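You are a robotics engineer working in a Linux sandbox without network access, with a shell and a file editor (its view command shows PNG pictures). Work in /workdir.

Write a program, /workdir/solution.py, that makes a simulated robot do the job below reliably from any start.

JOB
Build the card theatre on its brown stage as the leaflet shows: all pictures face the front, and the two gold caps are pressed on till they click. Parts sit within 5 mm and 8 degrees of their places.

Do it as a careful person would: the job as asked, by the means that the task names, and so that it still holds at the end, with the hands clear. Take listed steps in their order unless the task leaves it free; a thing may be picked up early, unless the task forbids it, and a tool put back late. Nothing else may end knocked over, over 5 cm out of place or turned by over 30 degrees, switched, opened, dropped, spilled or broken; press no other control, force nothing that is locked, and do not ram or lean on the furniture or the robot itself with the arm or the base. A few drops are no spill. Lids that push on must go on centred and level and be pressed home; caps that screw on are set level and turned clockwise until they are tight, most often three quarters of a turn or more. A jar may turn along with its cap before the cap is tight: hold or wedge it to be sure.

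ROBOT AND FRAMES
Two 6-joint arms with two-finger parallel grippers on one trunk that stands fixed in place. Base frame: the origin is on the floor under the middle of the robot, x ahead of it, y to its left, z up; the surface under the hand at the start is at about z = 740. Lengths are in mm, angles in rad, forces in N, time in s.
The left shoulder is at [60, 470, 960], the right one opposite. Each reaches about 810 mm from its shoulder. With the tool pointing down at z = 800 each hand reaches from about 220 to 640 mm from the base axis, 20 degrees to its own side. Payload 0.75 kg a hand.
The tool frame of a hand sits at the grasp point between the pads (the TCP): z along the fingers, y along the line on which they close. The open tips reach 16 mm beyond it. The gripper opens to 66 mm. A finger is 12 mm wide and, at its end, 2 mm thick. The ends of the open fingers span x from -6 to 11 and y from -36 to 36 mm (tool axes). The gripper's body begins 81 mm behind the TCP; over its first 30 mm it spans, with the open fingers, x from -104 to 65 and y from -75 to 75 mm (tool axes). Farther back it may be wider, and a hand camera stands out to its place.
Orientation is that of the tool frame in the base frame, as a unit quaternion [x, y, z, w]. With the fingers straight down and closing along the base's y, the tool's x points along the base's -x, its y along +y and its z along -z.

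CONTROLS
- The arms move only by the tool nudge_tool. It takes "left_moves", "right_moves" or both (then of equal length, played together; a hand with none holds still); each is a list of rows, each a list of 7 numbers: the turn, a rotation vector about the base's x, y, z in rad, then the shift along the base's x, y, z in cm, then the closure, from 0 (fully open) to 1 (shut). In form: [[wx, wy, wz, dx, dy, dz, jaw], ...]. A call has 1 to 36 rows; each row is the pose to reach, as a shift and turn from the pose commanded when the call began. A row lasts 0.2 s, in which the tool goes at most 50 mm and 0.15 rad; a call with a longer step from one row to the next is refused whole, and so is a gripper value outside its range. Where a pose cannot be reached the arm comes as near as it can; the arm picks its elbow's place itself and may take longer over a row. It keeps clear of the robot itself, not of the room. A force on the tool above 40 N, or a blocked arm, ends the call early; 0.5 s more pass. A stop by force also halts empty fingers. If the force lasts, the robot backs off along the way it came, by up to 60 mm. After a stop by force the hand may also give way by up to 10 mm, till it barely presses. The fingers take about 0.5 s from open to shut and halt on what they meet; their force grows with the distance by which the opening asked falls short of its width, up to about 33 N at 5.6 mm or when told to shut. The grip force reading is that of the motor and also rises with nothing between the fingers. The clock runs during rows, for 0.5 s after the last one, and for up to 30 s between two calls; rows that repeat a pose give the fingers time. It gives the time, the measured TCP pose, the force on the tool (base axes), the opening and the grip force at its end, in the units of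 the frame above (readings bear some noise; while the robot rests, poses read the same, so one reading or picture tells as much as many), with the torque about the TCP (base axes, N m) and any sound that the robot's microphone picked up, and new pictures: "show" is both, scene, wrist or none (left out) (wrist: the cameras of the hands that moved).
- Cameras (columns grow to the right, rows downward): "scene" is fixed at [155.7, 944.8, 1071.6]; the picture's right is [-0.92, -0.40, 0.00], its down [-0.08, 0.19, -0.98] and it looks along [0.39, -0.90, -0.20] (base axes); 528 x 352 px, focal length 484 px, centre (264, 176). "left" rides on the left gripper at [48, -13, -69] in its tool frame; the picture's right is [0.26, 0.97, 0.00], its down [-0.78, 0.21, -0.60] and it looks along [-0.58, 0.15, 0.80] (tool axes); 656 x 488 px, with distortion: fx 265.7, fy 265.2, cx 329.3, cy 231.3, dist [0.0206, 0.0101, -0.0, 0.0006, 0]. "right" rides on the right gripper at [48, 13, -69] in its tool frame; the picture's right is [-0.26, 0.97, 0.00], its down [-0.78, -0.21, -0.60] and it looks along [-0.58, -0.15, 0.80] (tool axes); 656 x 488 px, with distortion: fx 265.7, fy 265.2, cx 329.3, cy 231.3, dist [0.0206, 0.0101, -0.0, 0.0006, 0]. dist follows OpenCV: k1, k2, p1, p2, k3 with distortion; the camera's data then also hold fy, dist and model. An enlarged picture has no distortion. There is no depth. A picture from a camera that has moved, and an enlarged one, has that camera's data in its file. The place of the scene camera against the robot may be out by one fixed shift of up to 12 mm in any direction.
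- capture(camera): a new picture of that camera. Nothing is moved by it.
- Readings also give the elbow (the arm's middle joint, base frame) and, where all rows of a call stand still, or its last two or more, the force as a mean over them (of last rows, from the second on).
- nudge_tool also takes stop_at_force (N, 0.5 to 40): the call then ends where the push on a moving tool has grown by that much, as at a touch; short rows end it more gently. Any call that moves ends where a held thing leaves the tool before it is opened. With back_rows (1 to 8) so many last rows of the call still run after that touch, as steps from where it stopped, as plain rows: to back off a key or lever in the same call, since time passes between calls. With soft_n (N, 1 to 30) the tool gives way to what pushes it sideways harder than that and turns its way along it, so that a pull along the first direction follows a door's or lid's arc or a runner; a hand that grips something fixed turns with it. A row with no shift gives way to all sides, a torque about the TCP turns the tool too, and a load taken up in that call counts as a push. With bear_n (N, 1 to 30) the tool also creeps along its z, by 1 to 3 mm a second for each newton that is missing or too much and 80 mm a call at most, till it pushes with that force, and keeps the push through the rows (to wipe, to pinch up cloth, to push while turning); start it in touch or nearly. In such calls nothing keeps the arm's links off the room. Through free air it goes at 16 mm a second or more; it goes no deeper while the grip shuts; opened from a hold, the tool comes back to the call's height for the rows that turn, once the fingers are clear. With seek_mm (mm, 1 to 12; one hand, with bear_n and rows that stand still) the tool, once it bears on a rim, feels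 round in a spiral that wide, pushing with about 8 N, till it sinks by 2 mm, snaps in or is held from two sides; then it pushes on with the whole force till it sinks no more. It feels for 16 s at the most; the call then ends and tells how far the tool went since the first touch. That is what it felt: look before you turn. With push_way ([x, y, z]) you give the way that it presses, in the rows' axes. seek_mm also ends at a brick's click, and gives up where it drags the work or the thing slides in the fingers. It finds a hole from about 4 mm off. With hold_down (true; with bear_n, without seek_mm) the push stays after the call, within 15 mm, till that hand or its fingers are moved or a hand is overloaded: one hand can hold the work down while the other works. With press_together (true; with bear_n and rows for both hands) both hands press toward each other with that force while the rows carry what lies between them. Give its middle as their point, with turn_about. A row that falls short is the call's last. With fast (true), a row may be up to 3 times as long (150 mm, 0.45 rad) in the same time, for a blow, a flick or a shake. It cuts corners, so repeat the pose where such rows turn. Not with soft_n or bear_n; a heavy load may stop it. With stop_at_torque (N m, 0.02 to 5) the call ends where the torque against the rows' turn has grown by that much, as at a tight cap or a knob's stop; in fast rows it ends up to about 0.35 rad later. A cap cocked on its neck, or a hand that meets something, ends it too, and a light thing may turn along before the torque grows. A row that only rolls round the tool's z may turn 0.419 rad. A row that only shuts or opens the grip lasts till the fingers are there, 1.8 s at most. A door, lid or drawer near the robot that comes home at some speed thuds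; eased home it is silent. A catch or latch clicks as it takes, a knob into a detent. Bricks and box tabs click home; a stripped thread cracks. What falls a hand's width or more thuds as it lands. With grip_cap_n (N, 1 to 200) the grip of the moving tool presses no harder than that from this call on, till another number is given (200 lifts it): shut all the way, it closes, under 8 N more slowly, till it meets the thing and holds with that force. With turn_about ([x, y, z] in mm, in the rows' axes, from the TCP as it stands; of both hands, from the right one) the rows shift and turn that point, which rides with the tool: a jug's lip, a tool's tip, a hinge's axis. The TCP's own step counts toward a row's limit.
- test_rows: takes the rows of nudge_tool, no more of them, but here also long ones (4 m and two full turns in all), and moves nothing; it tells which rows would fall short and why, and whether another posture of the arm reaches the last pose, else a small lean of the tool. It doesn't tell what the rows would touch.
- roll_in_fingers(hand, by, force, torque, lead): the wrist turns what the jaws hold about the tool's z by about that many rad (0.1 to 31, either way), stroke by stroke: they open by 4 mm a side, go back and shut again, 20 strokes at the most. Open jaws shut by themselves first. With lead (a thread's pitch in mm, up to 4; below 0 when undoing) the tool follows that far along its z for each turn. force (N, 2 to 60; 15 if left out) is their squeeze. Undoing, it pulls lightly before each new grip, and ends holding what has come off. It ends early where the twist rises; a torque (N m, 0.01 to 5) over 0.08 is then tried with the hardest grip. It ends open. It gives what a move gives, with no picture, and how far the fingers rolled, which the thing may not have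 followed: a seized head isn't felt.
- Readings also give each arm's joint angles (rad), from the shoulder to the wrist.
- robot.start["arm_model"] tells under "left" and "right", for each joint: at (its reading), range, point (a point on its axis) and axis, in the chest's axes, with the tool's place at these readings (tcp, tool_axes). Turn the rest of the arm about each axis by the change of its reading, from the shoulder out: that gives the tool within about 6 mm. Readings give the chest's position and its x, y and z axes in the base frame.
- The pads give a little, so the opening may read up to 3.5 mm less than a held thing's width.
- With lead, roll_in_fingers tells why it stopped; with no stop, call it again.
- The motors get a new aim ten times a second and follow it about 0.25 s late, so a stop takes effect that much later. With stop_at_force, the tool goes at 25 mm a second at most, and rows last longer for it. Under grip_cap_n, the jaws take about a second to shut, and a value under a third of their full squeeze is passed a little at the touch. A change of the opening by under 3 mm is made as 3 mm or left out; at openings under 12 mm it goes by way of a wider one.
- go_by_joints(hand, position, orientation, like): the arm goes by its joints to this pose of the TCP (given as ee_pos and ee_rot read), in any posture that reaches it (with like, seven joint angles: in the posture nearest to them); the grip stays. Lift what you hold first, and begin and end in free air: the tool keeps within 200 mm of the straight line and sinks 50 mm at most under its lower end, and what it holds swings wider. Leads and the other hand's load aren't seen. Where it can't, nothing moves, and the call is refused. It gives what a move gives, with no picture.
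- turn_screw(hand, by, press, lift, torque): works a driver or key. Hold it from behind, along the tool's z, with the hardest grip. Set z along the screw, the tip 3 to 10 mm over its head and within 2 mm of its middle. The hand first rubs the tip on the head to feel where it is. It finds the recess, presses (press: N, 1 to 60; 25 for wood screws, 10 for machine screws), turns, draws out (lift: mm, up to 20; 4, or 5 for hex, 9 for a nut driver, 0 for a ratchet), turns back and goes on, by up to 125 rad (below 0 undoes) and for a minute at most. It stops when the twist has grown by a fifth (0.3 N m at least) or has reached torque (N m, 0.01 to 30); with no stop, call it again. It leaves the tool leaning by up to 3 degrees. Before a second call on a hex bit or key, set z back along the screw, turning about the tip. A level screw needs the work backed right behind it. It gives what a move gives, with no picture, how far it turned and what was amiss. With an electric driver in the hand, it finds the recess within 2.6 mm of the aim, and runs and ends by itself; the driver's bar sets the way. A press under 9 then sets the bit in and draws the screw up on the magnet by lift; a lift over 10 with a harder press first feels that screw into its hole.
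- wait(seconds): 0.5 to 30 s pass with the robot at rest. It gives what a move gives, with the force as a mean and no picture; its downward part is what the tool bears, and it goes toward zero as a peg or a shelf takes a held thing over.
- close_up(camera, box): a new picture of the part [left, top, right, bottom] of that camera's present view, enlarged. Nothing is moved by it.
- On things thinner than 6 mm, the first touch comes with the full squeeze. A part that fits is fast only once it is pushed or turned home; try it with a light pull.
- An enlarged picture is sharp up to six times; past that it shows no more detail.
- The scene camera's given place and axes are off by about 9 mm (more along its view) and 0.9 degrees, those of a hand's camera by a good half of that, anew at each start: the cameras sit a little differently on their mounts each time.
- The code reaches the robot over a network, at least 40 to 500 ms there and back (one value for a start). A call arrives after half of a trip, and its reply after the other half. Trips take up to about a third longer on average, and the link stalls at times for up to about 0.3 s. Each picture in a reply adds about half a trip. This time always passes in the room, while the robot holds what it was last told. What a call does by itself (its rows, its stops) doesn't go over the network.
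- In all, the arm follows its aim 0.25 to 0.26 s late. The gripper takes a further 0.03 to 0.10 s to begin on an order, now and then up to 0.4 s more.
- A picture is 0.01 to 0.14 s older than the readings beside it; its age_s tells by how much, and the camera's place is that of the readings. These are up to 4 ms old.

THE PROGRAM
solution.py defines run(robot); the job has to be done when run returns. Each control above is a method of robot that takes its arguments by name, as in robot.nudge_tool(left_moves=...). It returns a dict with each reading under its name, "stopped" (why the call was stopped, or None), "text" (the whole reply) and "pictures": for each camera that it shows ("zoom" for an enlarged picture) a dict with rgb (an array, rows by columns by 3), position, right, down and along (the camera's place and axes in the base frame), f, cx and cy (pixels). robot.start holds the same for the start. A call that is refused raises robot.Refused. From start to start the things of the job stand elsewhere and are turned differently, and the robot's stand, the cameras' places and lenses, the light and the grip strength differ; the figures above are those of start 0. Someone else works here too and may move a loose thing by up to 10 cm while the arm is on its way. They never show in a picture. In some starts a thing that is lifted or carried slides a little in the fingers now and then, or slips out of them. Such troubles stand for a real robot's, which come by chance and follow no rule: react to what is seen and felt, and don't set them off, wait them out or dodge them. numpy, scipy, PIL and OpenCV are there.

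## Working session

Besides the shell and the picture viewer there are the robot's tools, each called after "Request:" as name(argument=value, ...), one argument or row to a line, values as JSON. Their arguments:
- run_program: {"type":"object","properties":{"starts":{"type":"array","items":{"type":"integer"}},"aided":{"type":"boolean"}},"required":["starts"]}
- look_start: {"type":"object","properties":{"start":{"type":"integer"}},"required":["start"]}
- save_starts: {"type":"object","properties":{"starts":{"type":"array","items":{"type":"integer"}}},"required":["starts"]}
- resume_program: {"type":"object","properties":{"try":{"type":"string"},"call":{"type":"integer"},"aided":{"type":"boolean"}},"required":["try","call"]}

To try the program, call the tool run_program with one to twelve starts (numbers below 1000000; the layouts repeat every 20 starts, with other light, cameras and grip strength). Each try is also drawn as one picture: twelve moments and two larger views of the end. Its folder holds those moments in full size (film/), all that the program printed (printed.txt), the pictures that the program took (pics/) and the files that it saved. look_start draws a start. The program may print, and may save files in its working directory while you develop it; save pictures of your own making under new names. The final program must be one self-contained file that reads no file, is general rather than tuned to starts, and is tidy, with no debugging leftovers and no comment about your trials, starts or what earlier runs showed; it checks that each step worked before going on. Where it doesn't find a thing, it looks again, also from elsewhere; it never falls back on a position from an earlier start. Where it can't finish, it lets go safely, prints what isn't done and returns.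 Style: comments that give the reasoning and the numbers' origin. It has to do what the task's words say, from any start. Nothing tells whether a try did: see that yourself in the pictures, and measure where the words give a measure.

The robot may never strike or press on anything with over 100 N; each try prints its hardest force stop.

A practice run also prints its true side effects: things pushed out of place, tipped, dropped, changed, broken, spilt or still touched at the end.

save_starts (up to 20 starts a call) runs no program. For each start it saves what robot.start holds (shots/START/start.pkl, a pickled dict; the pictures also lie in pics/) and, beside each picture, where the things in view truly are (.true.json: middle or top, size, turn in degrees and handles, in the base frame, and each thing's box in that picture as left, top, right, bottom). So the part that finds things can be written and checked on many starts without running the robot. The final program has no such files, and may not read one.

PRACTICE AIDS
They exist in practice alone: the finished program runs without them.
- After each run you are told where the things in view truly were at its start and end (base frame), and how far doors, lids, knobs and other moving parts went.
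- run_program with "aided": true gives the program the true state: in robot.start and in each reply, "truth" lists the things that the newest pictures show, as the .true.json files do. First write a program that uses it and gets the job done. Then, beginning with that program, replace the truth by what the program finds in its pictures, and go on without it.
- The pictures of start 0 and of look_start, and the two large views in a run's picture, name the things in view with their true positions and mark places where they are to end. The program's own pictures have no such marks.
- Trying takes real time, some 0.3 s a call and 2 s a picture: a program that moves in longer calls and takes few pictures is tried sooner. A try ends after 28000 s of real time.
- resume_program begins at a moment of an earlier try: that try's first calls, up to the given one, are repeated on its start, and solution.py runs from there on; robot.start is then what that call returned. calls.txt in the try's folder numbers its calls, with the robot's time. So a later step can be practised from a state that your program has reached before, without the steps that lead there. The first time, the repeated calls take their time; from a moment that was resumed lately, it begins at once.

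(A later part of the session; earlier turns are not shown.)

```bash
cd /workdir && wc -l src/*.py && cat src/60_job.py
```

```text
  121 src/10_geometry.py
  137 src/20_kit.py
  310 src/25_parts.py
  247 src/30_vision.py
  105 src/40_arm.py
  155 src/45_hand.py
  396 src/50_scene.py
  121 src/55_plan.py
  345 src/60_job.py
 1937 total

# ----------------------------------------------------------------------------------------------
# The job
# ----------------------------------------------------------------------------------------------

class Job(Scene):

    def persist(self, step, *arguments):
        """Do a step, and after a setback try it again in another way."""
        for attempts_left in range(4, -1, -1):
            try:
                step(*arguments)
                self.retrying = False
                return
            except (Setback, self.robot.Refused) as trouble:
                if not attempts_left:
                    raise
                print(f"Trying again: {trouble}")
                self.retrying = True
                self.recover()

    def build(self, part):
        hand = next((hand for hand in self.hands if hand.load is part), None)
        # A setback may have come after the part went in.
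        if not hand and part.pose is not None and part.in_place(part.pose):
            return self.check(part, min(self.hands, key=lambda hand: hand.stretch(part.goal)))
        hand = hand or self.fetch(part)
        if isinstance(part, Cap):
            self.press_on(hand)
            self.check(part, hand)
        else:
            self.slide_in(self.carry(hand))
            self.check(part, hand.other)

    # ---- taking

    def fetch(self, part):
        """Get a part into the hand that is to put it in, and return that hand."""
        if isinstance(part, Cap):
            self.find_cap(part)
        elif part.pose is None:
            self.find_cards()
        if part.pose is None:
            raise Setback(f"the {part.name} isn't to be seen")
        holds = plan(self, part)
        self.take(holds[0])
        if len(holds) > 1:
            self.pass_over(*holds)
        return holds[-1].hand

    def take(self, hold):
        hand, part = hold.hand, hold.part
        self.make_way(hand, hold.taking)
        hand.jaw = 1 - hold.opening / OPENING
        # Only from a little in front does the hand's own camera see a card's picture.
        self.travel(hand, self.clear_above(hand, shifted(hold.taking, (-35 * isinstance(part, Card), 0, 30)), 14))
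        self.look(hand)
        views = [self.picture(hand, apply(part.pose, part.points))]
        fit = self.fit_standing(part, part.pose, views) if isinstance(part, Card) else self.fit_cap(part.pose, views)
        if fit.share < 0.5:
            part.pose = None
            raise Setback(f"the {part.name} is no longer where it was")
        part.pose = fit.pose
        self.reach_down(hand, shifted(hold.taking, apply(part.pose, hold.pinch) - apply(hold.taking, PINCH)))
        self.grasp(hand, part)
        # The far end may lag behind in the slot.
        self.rise(hand, SLOT_DEPTH + 10 + hand.doubt * np.abs(part.points[:, 1] - hold.pinch[1]).max())
        hand.grip = part.between_fingers(hand.grip)

    def reach_down(self, hand, T):
        above = self.clear_above(hand, shifted(T, 12 * EZ), 9)
        self.travel(hand, above)
        hand.settle_at(above, 2)
        hand.go_straight(shifted(T, 2 * EZ), 5)
        hand.settle_at(T, 1)

    def grasp(self, hand, part):
        hand.open_to(0)
        if hand.gap < 0.4 * part.thickness:
            raise Setback(f"the {hand.side} hand missed the {part.name}")
        hand.load, hand.grip, hand.doubt = part, inv(hand.tool) @ part.pose, 0.15

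    def rise(self, hand, mm):
        hand.go_straight(hand.drawn_in(shifted(hand.tool, mm * EZ)))

    def withdraw(self, hand):
        hand.go_straight(self.clear_above(hand, hand.tool, 9))

    def pass_over(self, giving, taking):
        """Pass a card from hand to hand, upright and in front of the chest."""
        part, giver, taker = giving.part, giving.hand, taking.hand
        T = inv(self.calibration.kit_pose()) @ pose((400, 0, MAT_HEIGHT + 130))
        self.stand_aside(taker)
        self.travel(giver, self.clear_above(giver, T @ inv(giver.grip), 30))
        self.watch(taker, part, giver.tool @ giver.grip, [giver.tool])
        self.measure(giver)
        taker.jaw = 1 - (part.opening + 6) / OPENING
        back = pose(-(25 + np.ptp(part.points[:, 2]) / 10 - part.outside(taking.pinch)) * EZ)
        self.travel(taker, giver.tool @ giver.grip @ taking.grip @ back)
        taker.settle_at(giver.tool @ giver.grip @ taking.grip @ back, 2)
        taker.go_straight(giver.tool @ giver.grip @ taking.grip, 5)
        taker.settle_at(giver.tool @ giver.grip @ taking.grip, 1)
        part.pose = giver.tool @ giver.grip
        self.grasp(taker, part)
        giver.open_to(part.opening + 6)
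        giver.load = None
        giver.go_straight(giver.tool @ pose(-50 * EZ))
        self.stand_aside(giver)

    # ---- putting in

    def watch(self, viewer, part, T, tools):
        """Send the free hand to where it sees a part at the pose T, clear of the other one at these poses."""
        self.travel(viewer, self.viewpoint(viewer, part, T, [viewer.other.balls(tool) for tool in tools]))
        viewer.open_to(OPENING)
        view = self.look(viewer)
        self.track_stage(view)
        return view

    def sways(self, view):
        """How far toward the back the tops of the two walls stand."""
        walls = [part for part in self.parts if isinstance(part, Wall)]
        for wall in walls:
            fit = self.fit_standing(wall, wall.goal, [view])
            if fit.share > 0.5:
                wall.pose = fit.pose
        return [apply(wall.pose, (WALL_HEIGHT - NOTCH_DEPTH) * EZ)[0] - wall.goal[0, 3] for wall in walls]

    def note_sway(self, part, view):
        part.sway = (np.max if isinstance(part, Rail) else np.mean)(self.sways(view))

    def measure(self, hand, closely=False):
        """See how the part lies in the fingers, and return its pose. closely: also from the hand's own camera."""
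        part = hand.load
        hand.rest_a_moment()
        points = apply(hand.tool @ hand.grip, part.points)
        views = [self.picture(hand.other, np.r_[points, points - 10 * EZ])] + ([self.picture(hand)] if closely else [])
        for view in views:
            self.locate(view.hand, view)
        fit = self.fit_held(hand, views[:1])
        if fit.share < 0.5:
            raise Setback(f"the {part.name} isn't to be seen in the fingers")
        hand.grip, hand.doubt = inv(hand.tool) @ fit.pose, 0.0
        return fit.pose

    def carry(self, hand):
        """Bring a hand's part to a few mm above its place, under the other hand's eye."""
        part = hand.load
        hold = Hold(self, hand, part, inv(hand.grip))
        self.make_way(hand, hold.placing)
        self.travel(hand, self.clear_above(hand, hold.tool_for(25), 10))
        view = self.watch(hand.other, part, part.above_goal(3, hold.lean), [hold.placing, hand.tool])
        if isinstance(part, RoofCard):
            self.note_sway(part, view)
        self.measure(hand)
        hold = Hold(self, hand, part, inv(hand.grip))
        above = self.clear_above(hand, hold.tool_for(16), 8)
        self.travel(hand, above)
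        hand.settle_at(above, 2)
        hand.go_straight(hold.tool_for(7), 5)
        self.measure(hand, True)
        return hold

    def lower(self, hold, depth):
        """Line the part up with its place and sink it in. Returns whether it went in, going by the readings.

        A slot's mouth is narrower than the arm can hit. So a part lands 2 mm short of it and is drawn across it
        under a light push (the arm gives 2 mm to a newton), first away from the shoulder, the way that the push
        alone would make it slide. A card that is wedged would lift the stage, so that is never drawn back.
        """
        hand, part = hold.hand, hold.part
        across = unit(hand.to_wrist(hand.tool) * [1, 1, 0]) if isinstance(part, Cap) else part.slotted * EX
        landing = -2 * across + part.slotted * hand.sign * 0.7 * EY

        def off():
            return part.off_mouth(hand.tool @ hand.grip)

        def at(shift, height):
            return shifted(hold.tool_for(height), shift)

        hand.steer(at(landing, 3), lambda: (np.abs(off() - landing - 3 * EZ) < (*part.play, 2)).all(), 10)
        hand.move([at(landing, height) for height in (2.5, -1, -3, -5.5)])
        way = [landing * 2 / 3, landing / 3] + [out * across for out in (0, 0.7, 1.4, 2.1, 2.8)]
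        way += [] if hold.wedged else way[-2::-1]
        if not hand.creep([at(shift, -5.5) for shift in way], lambda: off()[:, 2].max() < -min(0.55 * depth, 3)):
            return False
        if not hold.wedged:
            hand.steer(hold.tool_for(-depth), lambda: -0.7 < off()[:, 2].mean() + depth < min(0.3 * depth, 2), 3)
        return True

    @staticmethod
    def gather_walls(hand, rail):
        """Where the walls lean differently, a rail takes only the one that leans less far forward. It draws that
        one forward, and slides over the other, till they lean alike and the second notch drops home."""
        start = hand.tool

        def sway():
            return (hand.tool @ hand.grip)[0, 3] - rail.goal[0, 3]

        hand.creep([shifted(start, (-x, 0, -7)) for x in np.arange(1, sway() + Wall.SWAY + 4)],
                   lambda: sway() < -Wall.SWAY - 0.5)
        rail.sway = sway()

    def slide_in(self, hold):
        hand, part = hold.hand, hold.part
        depth = part.sinks(hold.lean)
        enough = NOTCH_DEPTH + 2 if isinstance(part, Rail) else 1.4 if hold.wedged else depth / 2
        for _ in range(6):
            self.lower(hold, depth)
            off = part.off_mouth(self.measure(hand, True))
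            if isinstance(part, Rail) and -enough < off[:, 2].max() < -part.bevel:
                self.gather_walls(hand, part)
                off = part.off_mouth(self.measure(hand, True))
            if off[:, 2].max() < -enough and np.abs(off[:, 0]).max() < 2 * part.play[0] + 1:
                break
            self.rise(hand, 7 - off[:, 2].min())
            if isinstance(part, RoofCard):
                self.note_sway(part, self.look(hand.other))
            self.measure(hand, True)
        else:
            raise Setback(f"the {part.name} doesn't go in")
        hand.load, part.pose = None, part.above_goal(-part.entry)
        if hold.wedged:
            self.push_upright(hold)
        else:
            hand.relax()
            hand.open_to(part.opening)
        self.withdraw(hand)

    @staticmethod
    def push_upright(hold):
        """A leaning card, its foot in the slot, slides in by itself as the front finger pushes it upright."""
        hand, card, start = hold.hand, hold.part, hold.hand.tool
        widest, upright = 10 + 30 * hold.lean, inv(card.above_goal(-8, DEG))

        def to_go(T, gap):
            """How far the front finger is from the upright card, less a millimetre for the last step."""
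            points = apply(upright @ T, [finger_corner(-np.sign(start[0, 1]), gap, near, 0, back)
                                         for near in (0, 1) for back in range(0, 31, 3)])
            return -2 - points[card.outside(points) < max(card.outside(points).min() + 3, 0), 0].max()

        end = start
        for _ in range(3):
            end = hand.swung_in(shifted(end, (to_go(end, widest) + 4) * EX))
        # The card is under tension and could spring away, so the fingers open only as the hand goes on.
        hand.open_to(6)
        for T in line_to(start, end, np.clip(hold.pinch[2] / 35, 0.8, 2.5), 0.02):
            if to_go(hand.tool, hand.gap) < 0:
                break
            hand.jaw = 1 - (6 + 3.5 * (min(T[0, 3] - start[0, 3], widest - 6) // 3.5)) / OPENING
            hand.move([T])
        # That takes the finger off the card before the hand rises.
        hand.open_to(max(hand.gap + 7, card.opening))

    def press_on(self, hand):
        """Set a cap on its peg and press harder and harder until it clicks.

        A firm push beside the hole would turn it between the fingertips, so it first has to sink under a light one.
        """
        cap, taken_at = hand.load, hand.load.pose @ inv(hand.grip)
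        hold = Hold(self, hand, cap, inv(hand.grip))
        self.make_way(hand, hold.placing)
        self.travel(hand, self.clear_above(hand, hold.tool_for(16), 8))
        for _ in range(6):
            hand.go_straight(hold.tool_for(5), 5)
            view = self.look(hand)
            self.track_stage(view)
            fit = self.fit_cap(hand.tool @ cap.between_fingers(hand.grip), [view], (1, 1, 0.6))
            if fit.share > 0.5:
                hand.grip = inv(hand.tool) @ fit.pose
            if self.lower(hold, 4):
                start = hand.tool
                for force in (18, 24, 30):
                    hand.send([hand.aim] * 10, bear_n=force, push_way=[0, 0, -1])
                    clicked = "snap" in hand.heard() or "click" in hand.heard()
                    hand.set_aim()
                    if clicked:
                        hand.open_to(cap.opening)
                        hand.load, cap.pose = None, cap.goal
                        return self.rise(hand, 35)
                    if np.linalg.norm(step_between(start, hand.tool)[:2]) > 5:
                        break
                break
        # Back on the mat it stands level again.
        self.rise(hand, 25)
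        self.reach_down(hand, shifted(taken_at, EZ))
        hand.open_to(cap.opening)
        hand.load = None
        raise Setback(f"the {cap.name} doesn't click")

    def check(self, part, viewer):
        """See that a part is in its place. If it doesn't seem so, look again from elsewhere."""
        seen = None
        for again in range(3):
            if again:
                self.retrying = True
                self.stand_aside(viewer.other)
                self.watch(viewer, part, part.pose, [viewer.other.tool])
            views = [self.look(viewer, apply(part.pose, part.points))]
            fit = self.fit_built(part, views) if isinstance(part, Card) else self.fit_cap(part.goal, views, (0.5, 0.5, 3))
            if fit.share > 0.6 and fit.found > 15:
                seen = fit.pose
                if part.in_place(seen):
                    part.pose, part.built = seen, True
                    return
        part.pose = seen
        raise Setback(f"the {part.name} isn't in its place")

    def straighten_roof(self):
        """Leaning walls shift the roof by 6 mm. Within 2 mm of upright they stand by themselves."""
        arch = next(part for part in self.parts if part.name == "arch")
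        holds = [Hold(self, hand, arch, *grip) for hand in self.hands for grip in arch.grips(hand.sign)]
        hold = next(by_cost([h for h in holds if h.pinch[2] > WALL_HEIGHT - 20], Hold.cost_to_take))[1]
        hand, viewer = hold.hand, hold.hand.other
        upright = shifted(hold.taking, apply(arch.goal, hold.pinch) - apply(hold.taking, PINCH))
        self.make_way(hand, upright)
        hand.jaw = 1 - 24 / OPENING
        self.travel(hand, self.clear_above(hand, shifted(upright, 30 * EZ), 14))
        view = self.watch(viewer, arch, arch.goal, [upright, hand.tool])
        for _ in range(5):
            if abs(self.sways(view)[1]) < 2.5:
                return
            self.reach_down(hand, upright)
            hand.open_to(3.5)
            for _ in range(4):
                sway = self.sways(self.look(viewer))[1]
                if abs(sway) < 0.9:
                    break
                hand.settle_at(shifted(hand.tool, -sway * EX), 0.6)
            hand.open_to(24)
            hand.go_straight(self.clear_above(hand, shifted(upright, 30 * EZ), 14))
            view = self.look(viewer)
        raise Setback("the roof doesn't stay straight")

    def recover(self):
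        """After a setback: take stock of what the hands hold, and get them into free air."""
        for hand in self.hands:
            hand.rest_a_moment()
            hand.set_aim()
            if hand.load and hand.gap < 0.4 * hand.load.thickness:
                hand.load.pose, hand.load = None, None
            if not hand.load:
                hand.open_to(min(max(hand.gap, Card.opening), OPENING), grip_cap_n=200)
            with contextlib.suppress(Setback):
                self.withdraw(hand)
```

```bash
cd /workdir && cat src/40_arm.py src/45_hand.py
```

```text
# ----------------------------------------------------------------------------------------------
# One arm, in the terms of its own readings
# ----------------------------------------------------------------------------------------------

class Setback(Exception):
    """A step didn't work out."""


class Arm:
    """Moves an arm so that its reading, not just its command, gets where it should.

    A joint sags under the arm's weight, and follows its command only once that is ahead by more than its
    friction allows. Both are added to the commands.
    """
    # Fitted to commands and readings in free air: rad per mm of the weight's lever, and rad to either side.
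    SAG = np.array([0, 41, 36, 95, 65, 0]) * 1e-6
    PLAY = np.array([5.2, 14.3, 9.2, 3.6, 2.6, 6.0]) * 1e-3
    # The straight arm's wrist is 605.8 mm from the shoulder; a row beyond that would end its call.
    LONGEST = 604.5

    def __init__(self, robot, side):
        self.robot, self.side = robot, side
        self.sign = 1 if side == "left" else -1
        self.signs = np.array([-self.sign, 1, 1, -self.sign, 1, -self.sign])
        model = robot.start["arm_model"][side]
        self.shoulder = np.round(robot.start["chest position"]) + model["point"][1]
        self.jaw, self.aim, self.other = 0.0, None, None
        self.note(robot.start)

    def call(self, control, **arguments):
        """An arm at rest creeps, so both arms take in every reply."""
        reply = control(**arguments)
        self.note(reply)
        self.other.note(reply)

    def note(self, reply):
        """Take in a reading. The angles come in steps of 1.5 mrad, so they are refined with the tool's pose."""
        self.reply, self.gap = reply, reply[self.side + "_finger_gap"]
        q = np.array(reply[self.side + "_joint angles"])[[0, 1, 3, 4, 5, 6]] * self.signs
        read = pose(reply[self.side + "_ee_pos"], Rotation.from_quat(reply[self.side + "_ee_rot"]).as_matrix())
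        T, noise = forward(self.shoulder, q), np.array([0.1] * 3 + [0.001] * 3)
        J = np.array([step_between(T, forward(self.shoulder, q + 1e-5 * e)) / noise / 1e-5 for e in np.eye(6)])
        self.q = q + np.linalg.solve(J @ J.T + np.eye(6) / 0.0006 ** 2, J @ (step_between(T, read) / noise))
        self.pose = forward(self.shoulder, self.q)

    def heard(self):
        return " ".join(line for line in self.reply["text"].splitlines() if line.startswith("heard"))

    def sag(self, q):
        def height(angles):
            return apply(forward(self.shoulder, angles), -100 * EZ)[2]

        return self.SAG * (np.array([height(q + 1e-4 * e) for e in np.eye(6)]) - height(q)) / 1e-4

    def within_reach(self, T):
        wrist = T[:3, 3] - WRIST_TO_TCP * T[:3, 2] - self.shoulder
        return shifted(T, -unit(wrist) * max(np.linalg.norm(wrist) - self.LONGEST, 0))

    def set_aim(self):
        """Rows count from the commanded pose, which no reading tells; a move by the joints sets it."""
        self.aim = self.within_reach(forward(self.shoulder, self.q + self.sag(self.q)))
        self.call(self.robot.go_by_joints, hand=self.side, position=self.aim[:3, 3].tolist(),
                  orientation=Rotation.from_matrix(self.aim[:3, :3]).as_quat().tolist(),
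                  like=list(self.reply[self.side + "_joint angles"]))

    def relax(self):
        """Stop pushing, so that the hand doesn't spring off when the fingers open."""
        self.send(line_to(self.aim, forward(self.shoulder, self.q + self.sag(self.q)), 48, 0.145))

    def send(self, aims, **options):
        """Command these poses, one row each. Returns whether they all ran."""
        for first in range(0, len(aims), 36):
            some = [self.within_reach(T) for T in aims[first:first + 36]]
            steps = [step_between(self.aim, T) for T in some]
            rows = [np.r_[s[3:], s[:3] / 10, self.jaw].tolist() for s in steps]
            self.call(self.robot.nudge_tool, **{self.side + "_moves": rows}, **options)
            self.aim = some[-1]
            if self.reply["stopped"] or "bear_n" in options:
                self.aim = self.pose
                return False
        return True

    def follow(self, poses, insist=0.0, **options):
        """Make the reading pass through these poses, one row each.

        insist: the share of the joints' present lag beyond their play that is taken to last.
        """
        aims, q = [self.aim], self.q
        lag = inverse(self.shoulder, self.aim) - q - self.sag(q)
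        ahead = np.clip(lag, -self.PLAY, self.PLAY)
        extra = insist * (lag - ahead)
        for T in poses:
            turn = inverse(self.shoulder, T) - q
            share = np.clip(np.abs(turn) / 0.0007 - 0.3, 0, 1)
            q, ahead = q + turn, ahead + share * (np.sign(turn) * self.PLAY - ahead)
            aims += line_to(aims[-1], forward(self.shoulder, q + self.sag(q) + ahead + extra), 48, 0.145)
        return self.send(aims[1:], **options)


def line_to(A, B, mm, rad):
    """Poses from A (left out) straight to B, at most so far apart."""
    step = step_between(A, B)
    n = int(max(np.linalg.norm(step[:3]) / mm, np.linalg.norm(step[3:]) / rad)) + 1
    return [moved(A, step * k / n) for k in range(1, n + 1)]

# ----------------------------------------------------------------------------------------------
# The hands, in the kit's frame
# ----------------------------------------------------------------------------------------------

class Calibration:
    """A Kalman filter, fed by every picture, for what ties the readings to the kit's frame.

    The state: a step of the kit's pose, then for each arm the errors of its six joint readings and a step of
    its tool. The wrist's readings are out by some degrees, the other joints' by about half a degree.
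    """
    ARM = [0.009] * 3 + [0.035] * 3 + [1.0] * 3 + [0.006] * 3
    # What such a model leaves unexplained from one posture to the next.
    REST = np.array([0.5] * 3 + [0.002] * 3)

    def __init__(self):
        self.kit, self.state = pose((500, 0, MAT_HEIGHT)), np.zeros(30)
        self.covariance = np.diag(np.array([30, 30, 6, 0.003, 0.003, 0.08] + 2 * self.ARM) ** 2)

    def kit_pose(self):
        return moved(self.kit, self.state[:6])


class Hand(Arm):
    """An arm with its fingers and camera.

    load: the part that it holds; grip: that part's pose in the tool frame; doubt: by how many rad the part may
    have turned in the fingers since it was last seen.
    """
    # Up to this distance between shoulder and wrist the arm can still be steered finely.
    STRETCH = 595.0

    def __init__(self, robot, side, calibration):
        super().__init__(robot, side)
        self.calibration, self.own = calibration, slice(6, 18) if side == "left" else slice(18, 30)
        picture = robot.start["pictures"][side]
        u, _, v = np.linalg.svd(np.array([picture["right"], picture["down"], picture["along"]]).T)
        self.mount = inv(self.pose) @ pose(picture["position"], u @ v)
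        self.rest, self.rest_at = np.zeros(6), np.zeros(3)
        self.load, self.grip, self.doubt = None, None, 0.0

    def true_pose(self, state):
        own = state[self.own]
        return (inv(moved(self.calibration.kit, state[:6])) @ forward(self.shoulder, self.q + own[:6])
                @ moved(np.eye(4), own[6:]))

    def rest_near(self, T):
        """What the last picture showed beyond the model; it holds only near where it was taken."""
        return self.rest * np.exp(-(np.linalg.norm(T[:3, 3] - self.rest_at) / 80) ** 2)

    @property
    def tool(self):
        T = self.true_pose(self.calibration.state)
        return moved(T, self.rest_near(T))

    def in_base(self, T):
        return self.calibration.kit_pose() @ T @ inv(moved(np.eye(4), self.calibration.state[self.own][6:]))

    def joints_for(self, T):
        return inverse(self.shoulder, self.in_base(moved(T, -self.rest_near(T)))) - self.calibration.state[self.own][:6]

    def to_wrist(self, T):
        """From the shoulder to the wrist, for one tool pose or many."""
        return T[..., :3, 3] - WRIST_TO_TCP * T[..., :3, 2] - apply(inv(self.calibration.kit_pose()), self.shoulder)

    def stretch(self, T):
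        return np.linalg.norm(self.to_wrist(T), axis=-1)

    def drawn_in(self, T):
        return shifted(T, -unit(self.to_wrist(T) * [1, 1, 0]) * max(self.stretch(T) - self.STRETCH - 5, 0))

    def swung_in(self, T):
        """T turned about the fingers' ends by as little as brings the wrist well within reach."""
        for _ in range(60):
            if self.stretch(T) > self.STRETCH - 4:
                T = turn_about(apply(T, PINCH), DEG * unit(np.cross(T[:3, 2], self.to_wrist(T)))) @ T
        return T

    def at_ease(self, T):
        """Whether a pose is well inside the joints' ranges and away from the straight wrist."""
        q = self.joints_for(T)
        return (self.stretch(T) < self.STRETCH + 7 and np.linalg.norm(self.to_wrist(T)[:2]) > 150 and q[1] < 1.2
                and abs(q[3]) < 2.4 and 0.2 < q[4] < 2.12 and abs(q[5]) < 2.9)

    def move(self, poses, **options):
        if not self.follow([forward(self.shoulder, self.joints_for(T)) for T in poses], **options):
            raise Setback(f"the {self.side} arm was stopped: {self.reply['stopped']}")

    def go_straight(self, T, mm=6):
        self.move(line_to(self.tool, T, mm, mm / 150))

    def steer(self, T, near_enough, tries=8):
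        """Aim at a nearby pose again and again; friction leaves each try about a millimetre off."""
        for _ in range(tries):
            if near_enough():
                return True
            self.move([T, T], insist=0.5)
        return near_enough()

    def creep(self, poses, there):
        """Go on from pose to pose until there() holds. Unlike steering, this never turns back."""
        for T in poses:
            if there():
                return True
            self.move([T, T])
        return there()

    def settle_at(self, T, mm):
        return self.steer(T, lambda: np.linalg.norm(apply(self.tool, PINCH) - apply(T, PINCH)) < mm, 4)

    def open_to(self, gap, **options):
        self.jaw = 1 - gap / OPENING
        self.send([self.aim], **options)

    def rest_a_moment(self):
        self.call(self.robot.wait, seconds=0.5)

    @functools.lru_cache(64)
    def body(self, gap):
        """Balls (x, y, z, radius) that cover the hand, in the tool's frame."""
        fingers = [(*np.mean([finger_corner(s, gap, n, outside, back) for n in near], 0), 0.05 * back)
                   for s in (-1, 1) for back in (0, 4, 8, 14, 21, 30, 40, 50) for outside in (0, 1)
                   for near in ([0], [1], [0, 1])]
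        knuckles = [(x, s * (gap / 2 + 13), z, 14) for s in (-1, 1) for x in (-11, 11) for z in (-44, -60)]
        rail = [(x, y, -86, 19) for x in (-6, 6) for y in range(-60, 61, 15)]
        camera = [(50, -13 * self.sign, -78, 17), (30, -13 * self.sign, -82, 10)]
        housing = [(x, y, z, 27) for x, z in ((-85, -112), (-62, -124)) for y in (-5, 5)]
        wrist = [(-6, 0, z, 35) for z in range(-200, -119, 20)]
        return np.array(fingers + knuckles + rail + camera + housing + wrist)

    def laden_body(self):
        body = self.body(round(max(self.gap, OPENING * (1 - self.jaw))))
        if not self.load:
            return body
        points = apply(self.grip, self.load.points)
        return np.r_[body, np.c_[points, 1 + self.doubt * np.linalg.norm(points - PINCH, axis=1)]]

    def balls(self, T=None, body=None):
        """The hand and forearm in the kit's frame."""
        T, body = self.tool if T is None else T, self.body(round(self.gap)) if body is None else body
        elbow, wrist, _ = arm_points(self.shoulder, inverse(self.shoulder, self.in_base(T)))
        forearm = apply(inv(self.calibration.kit_pose()), np.linspace(wrist, elbow, 9))
        return np.r_[np.c_[apply(T, body[:, :3]), body[:, 3]], np.c_[forearm, np.full(9, 38)]]


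def gap_between(a, b):
    return (cdist(a[:, :3], b[:, :3]) - a[:, 3:] - b[:, 3]).min()


def behind_balls(eye, points, balls):
    way, far = unit(points - eye), np.linalg.norm(points - eye, axis=1)
    centres = balls[:, :3] - eye
    along = way @ centres.T
    near_ray = (centres ** 2).sum(1) - along ** 2 < (balls[:, 3] + np.clip(3 + 2 * balls[:, 3], 0, 6)) ** 2
    return (near_ray & (along > 0) & (along < far[:, None] + 3)).any(1)
```

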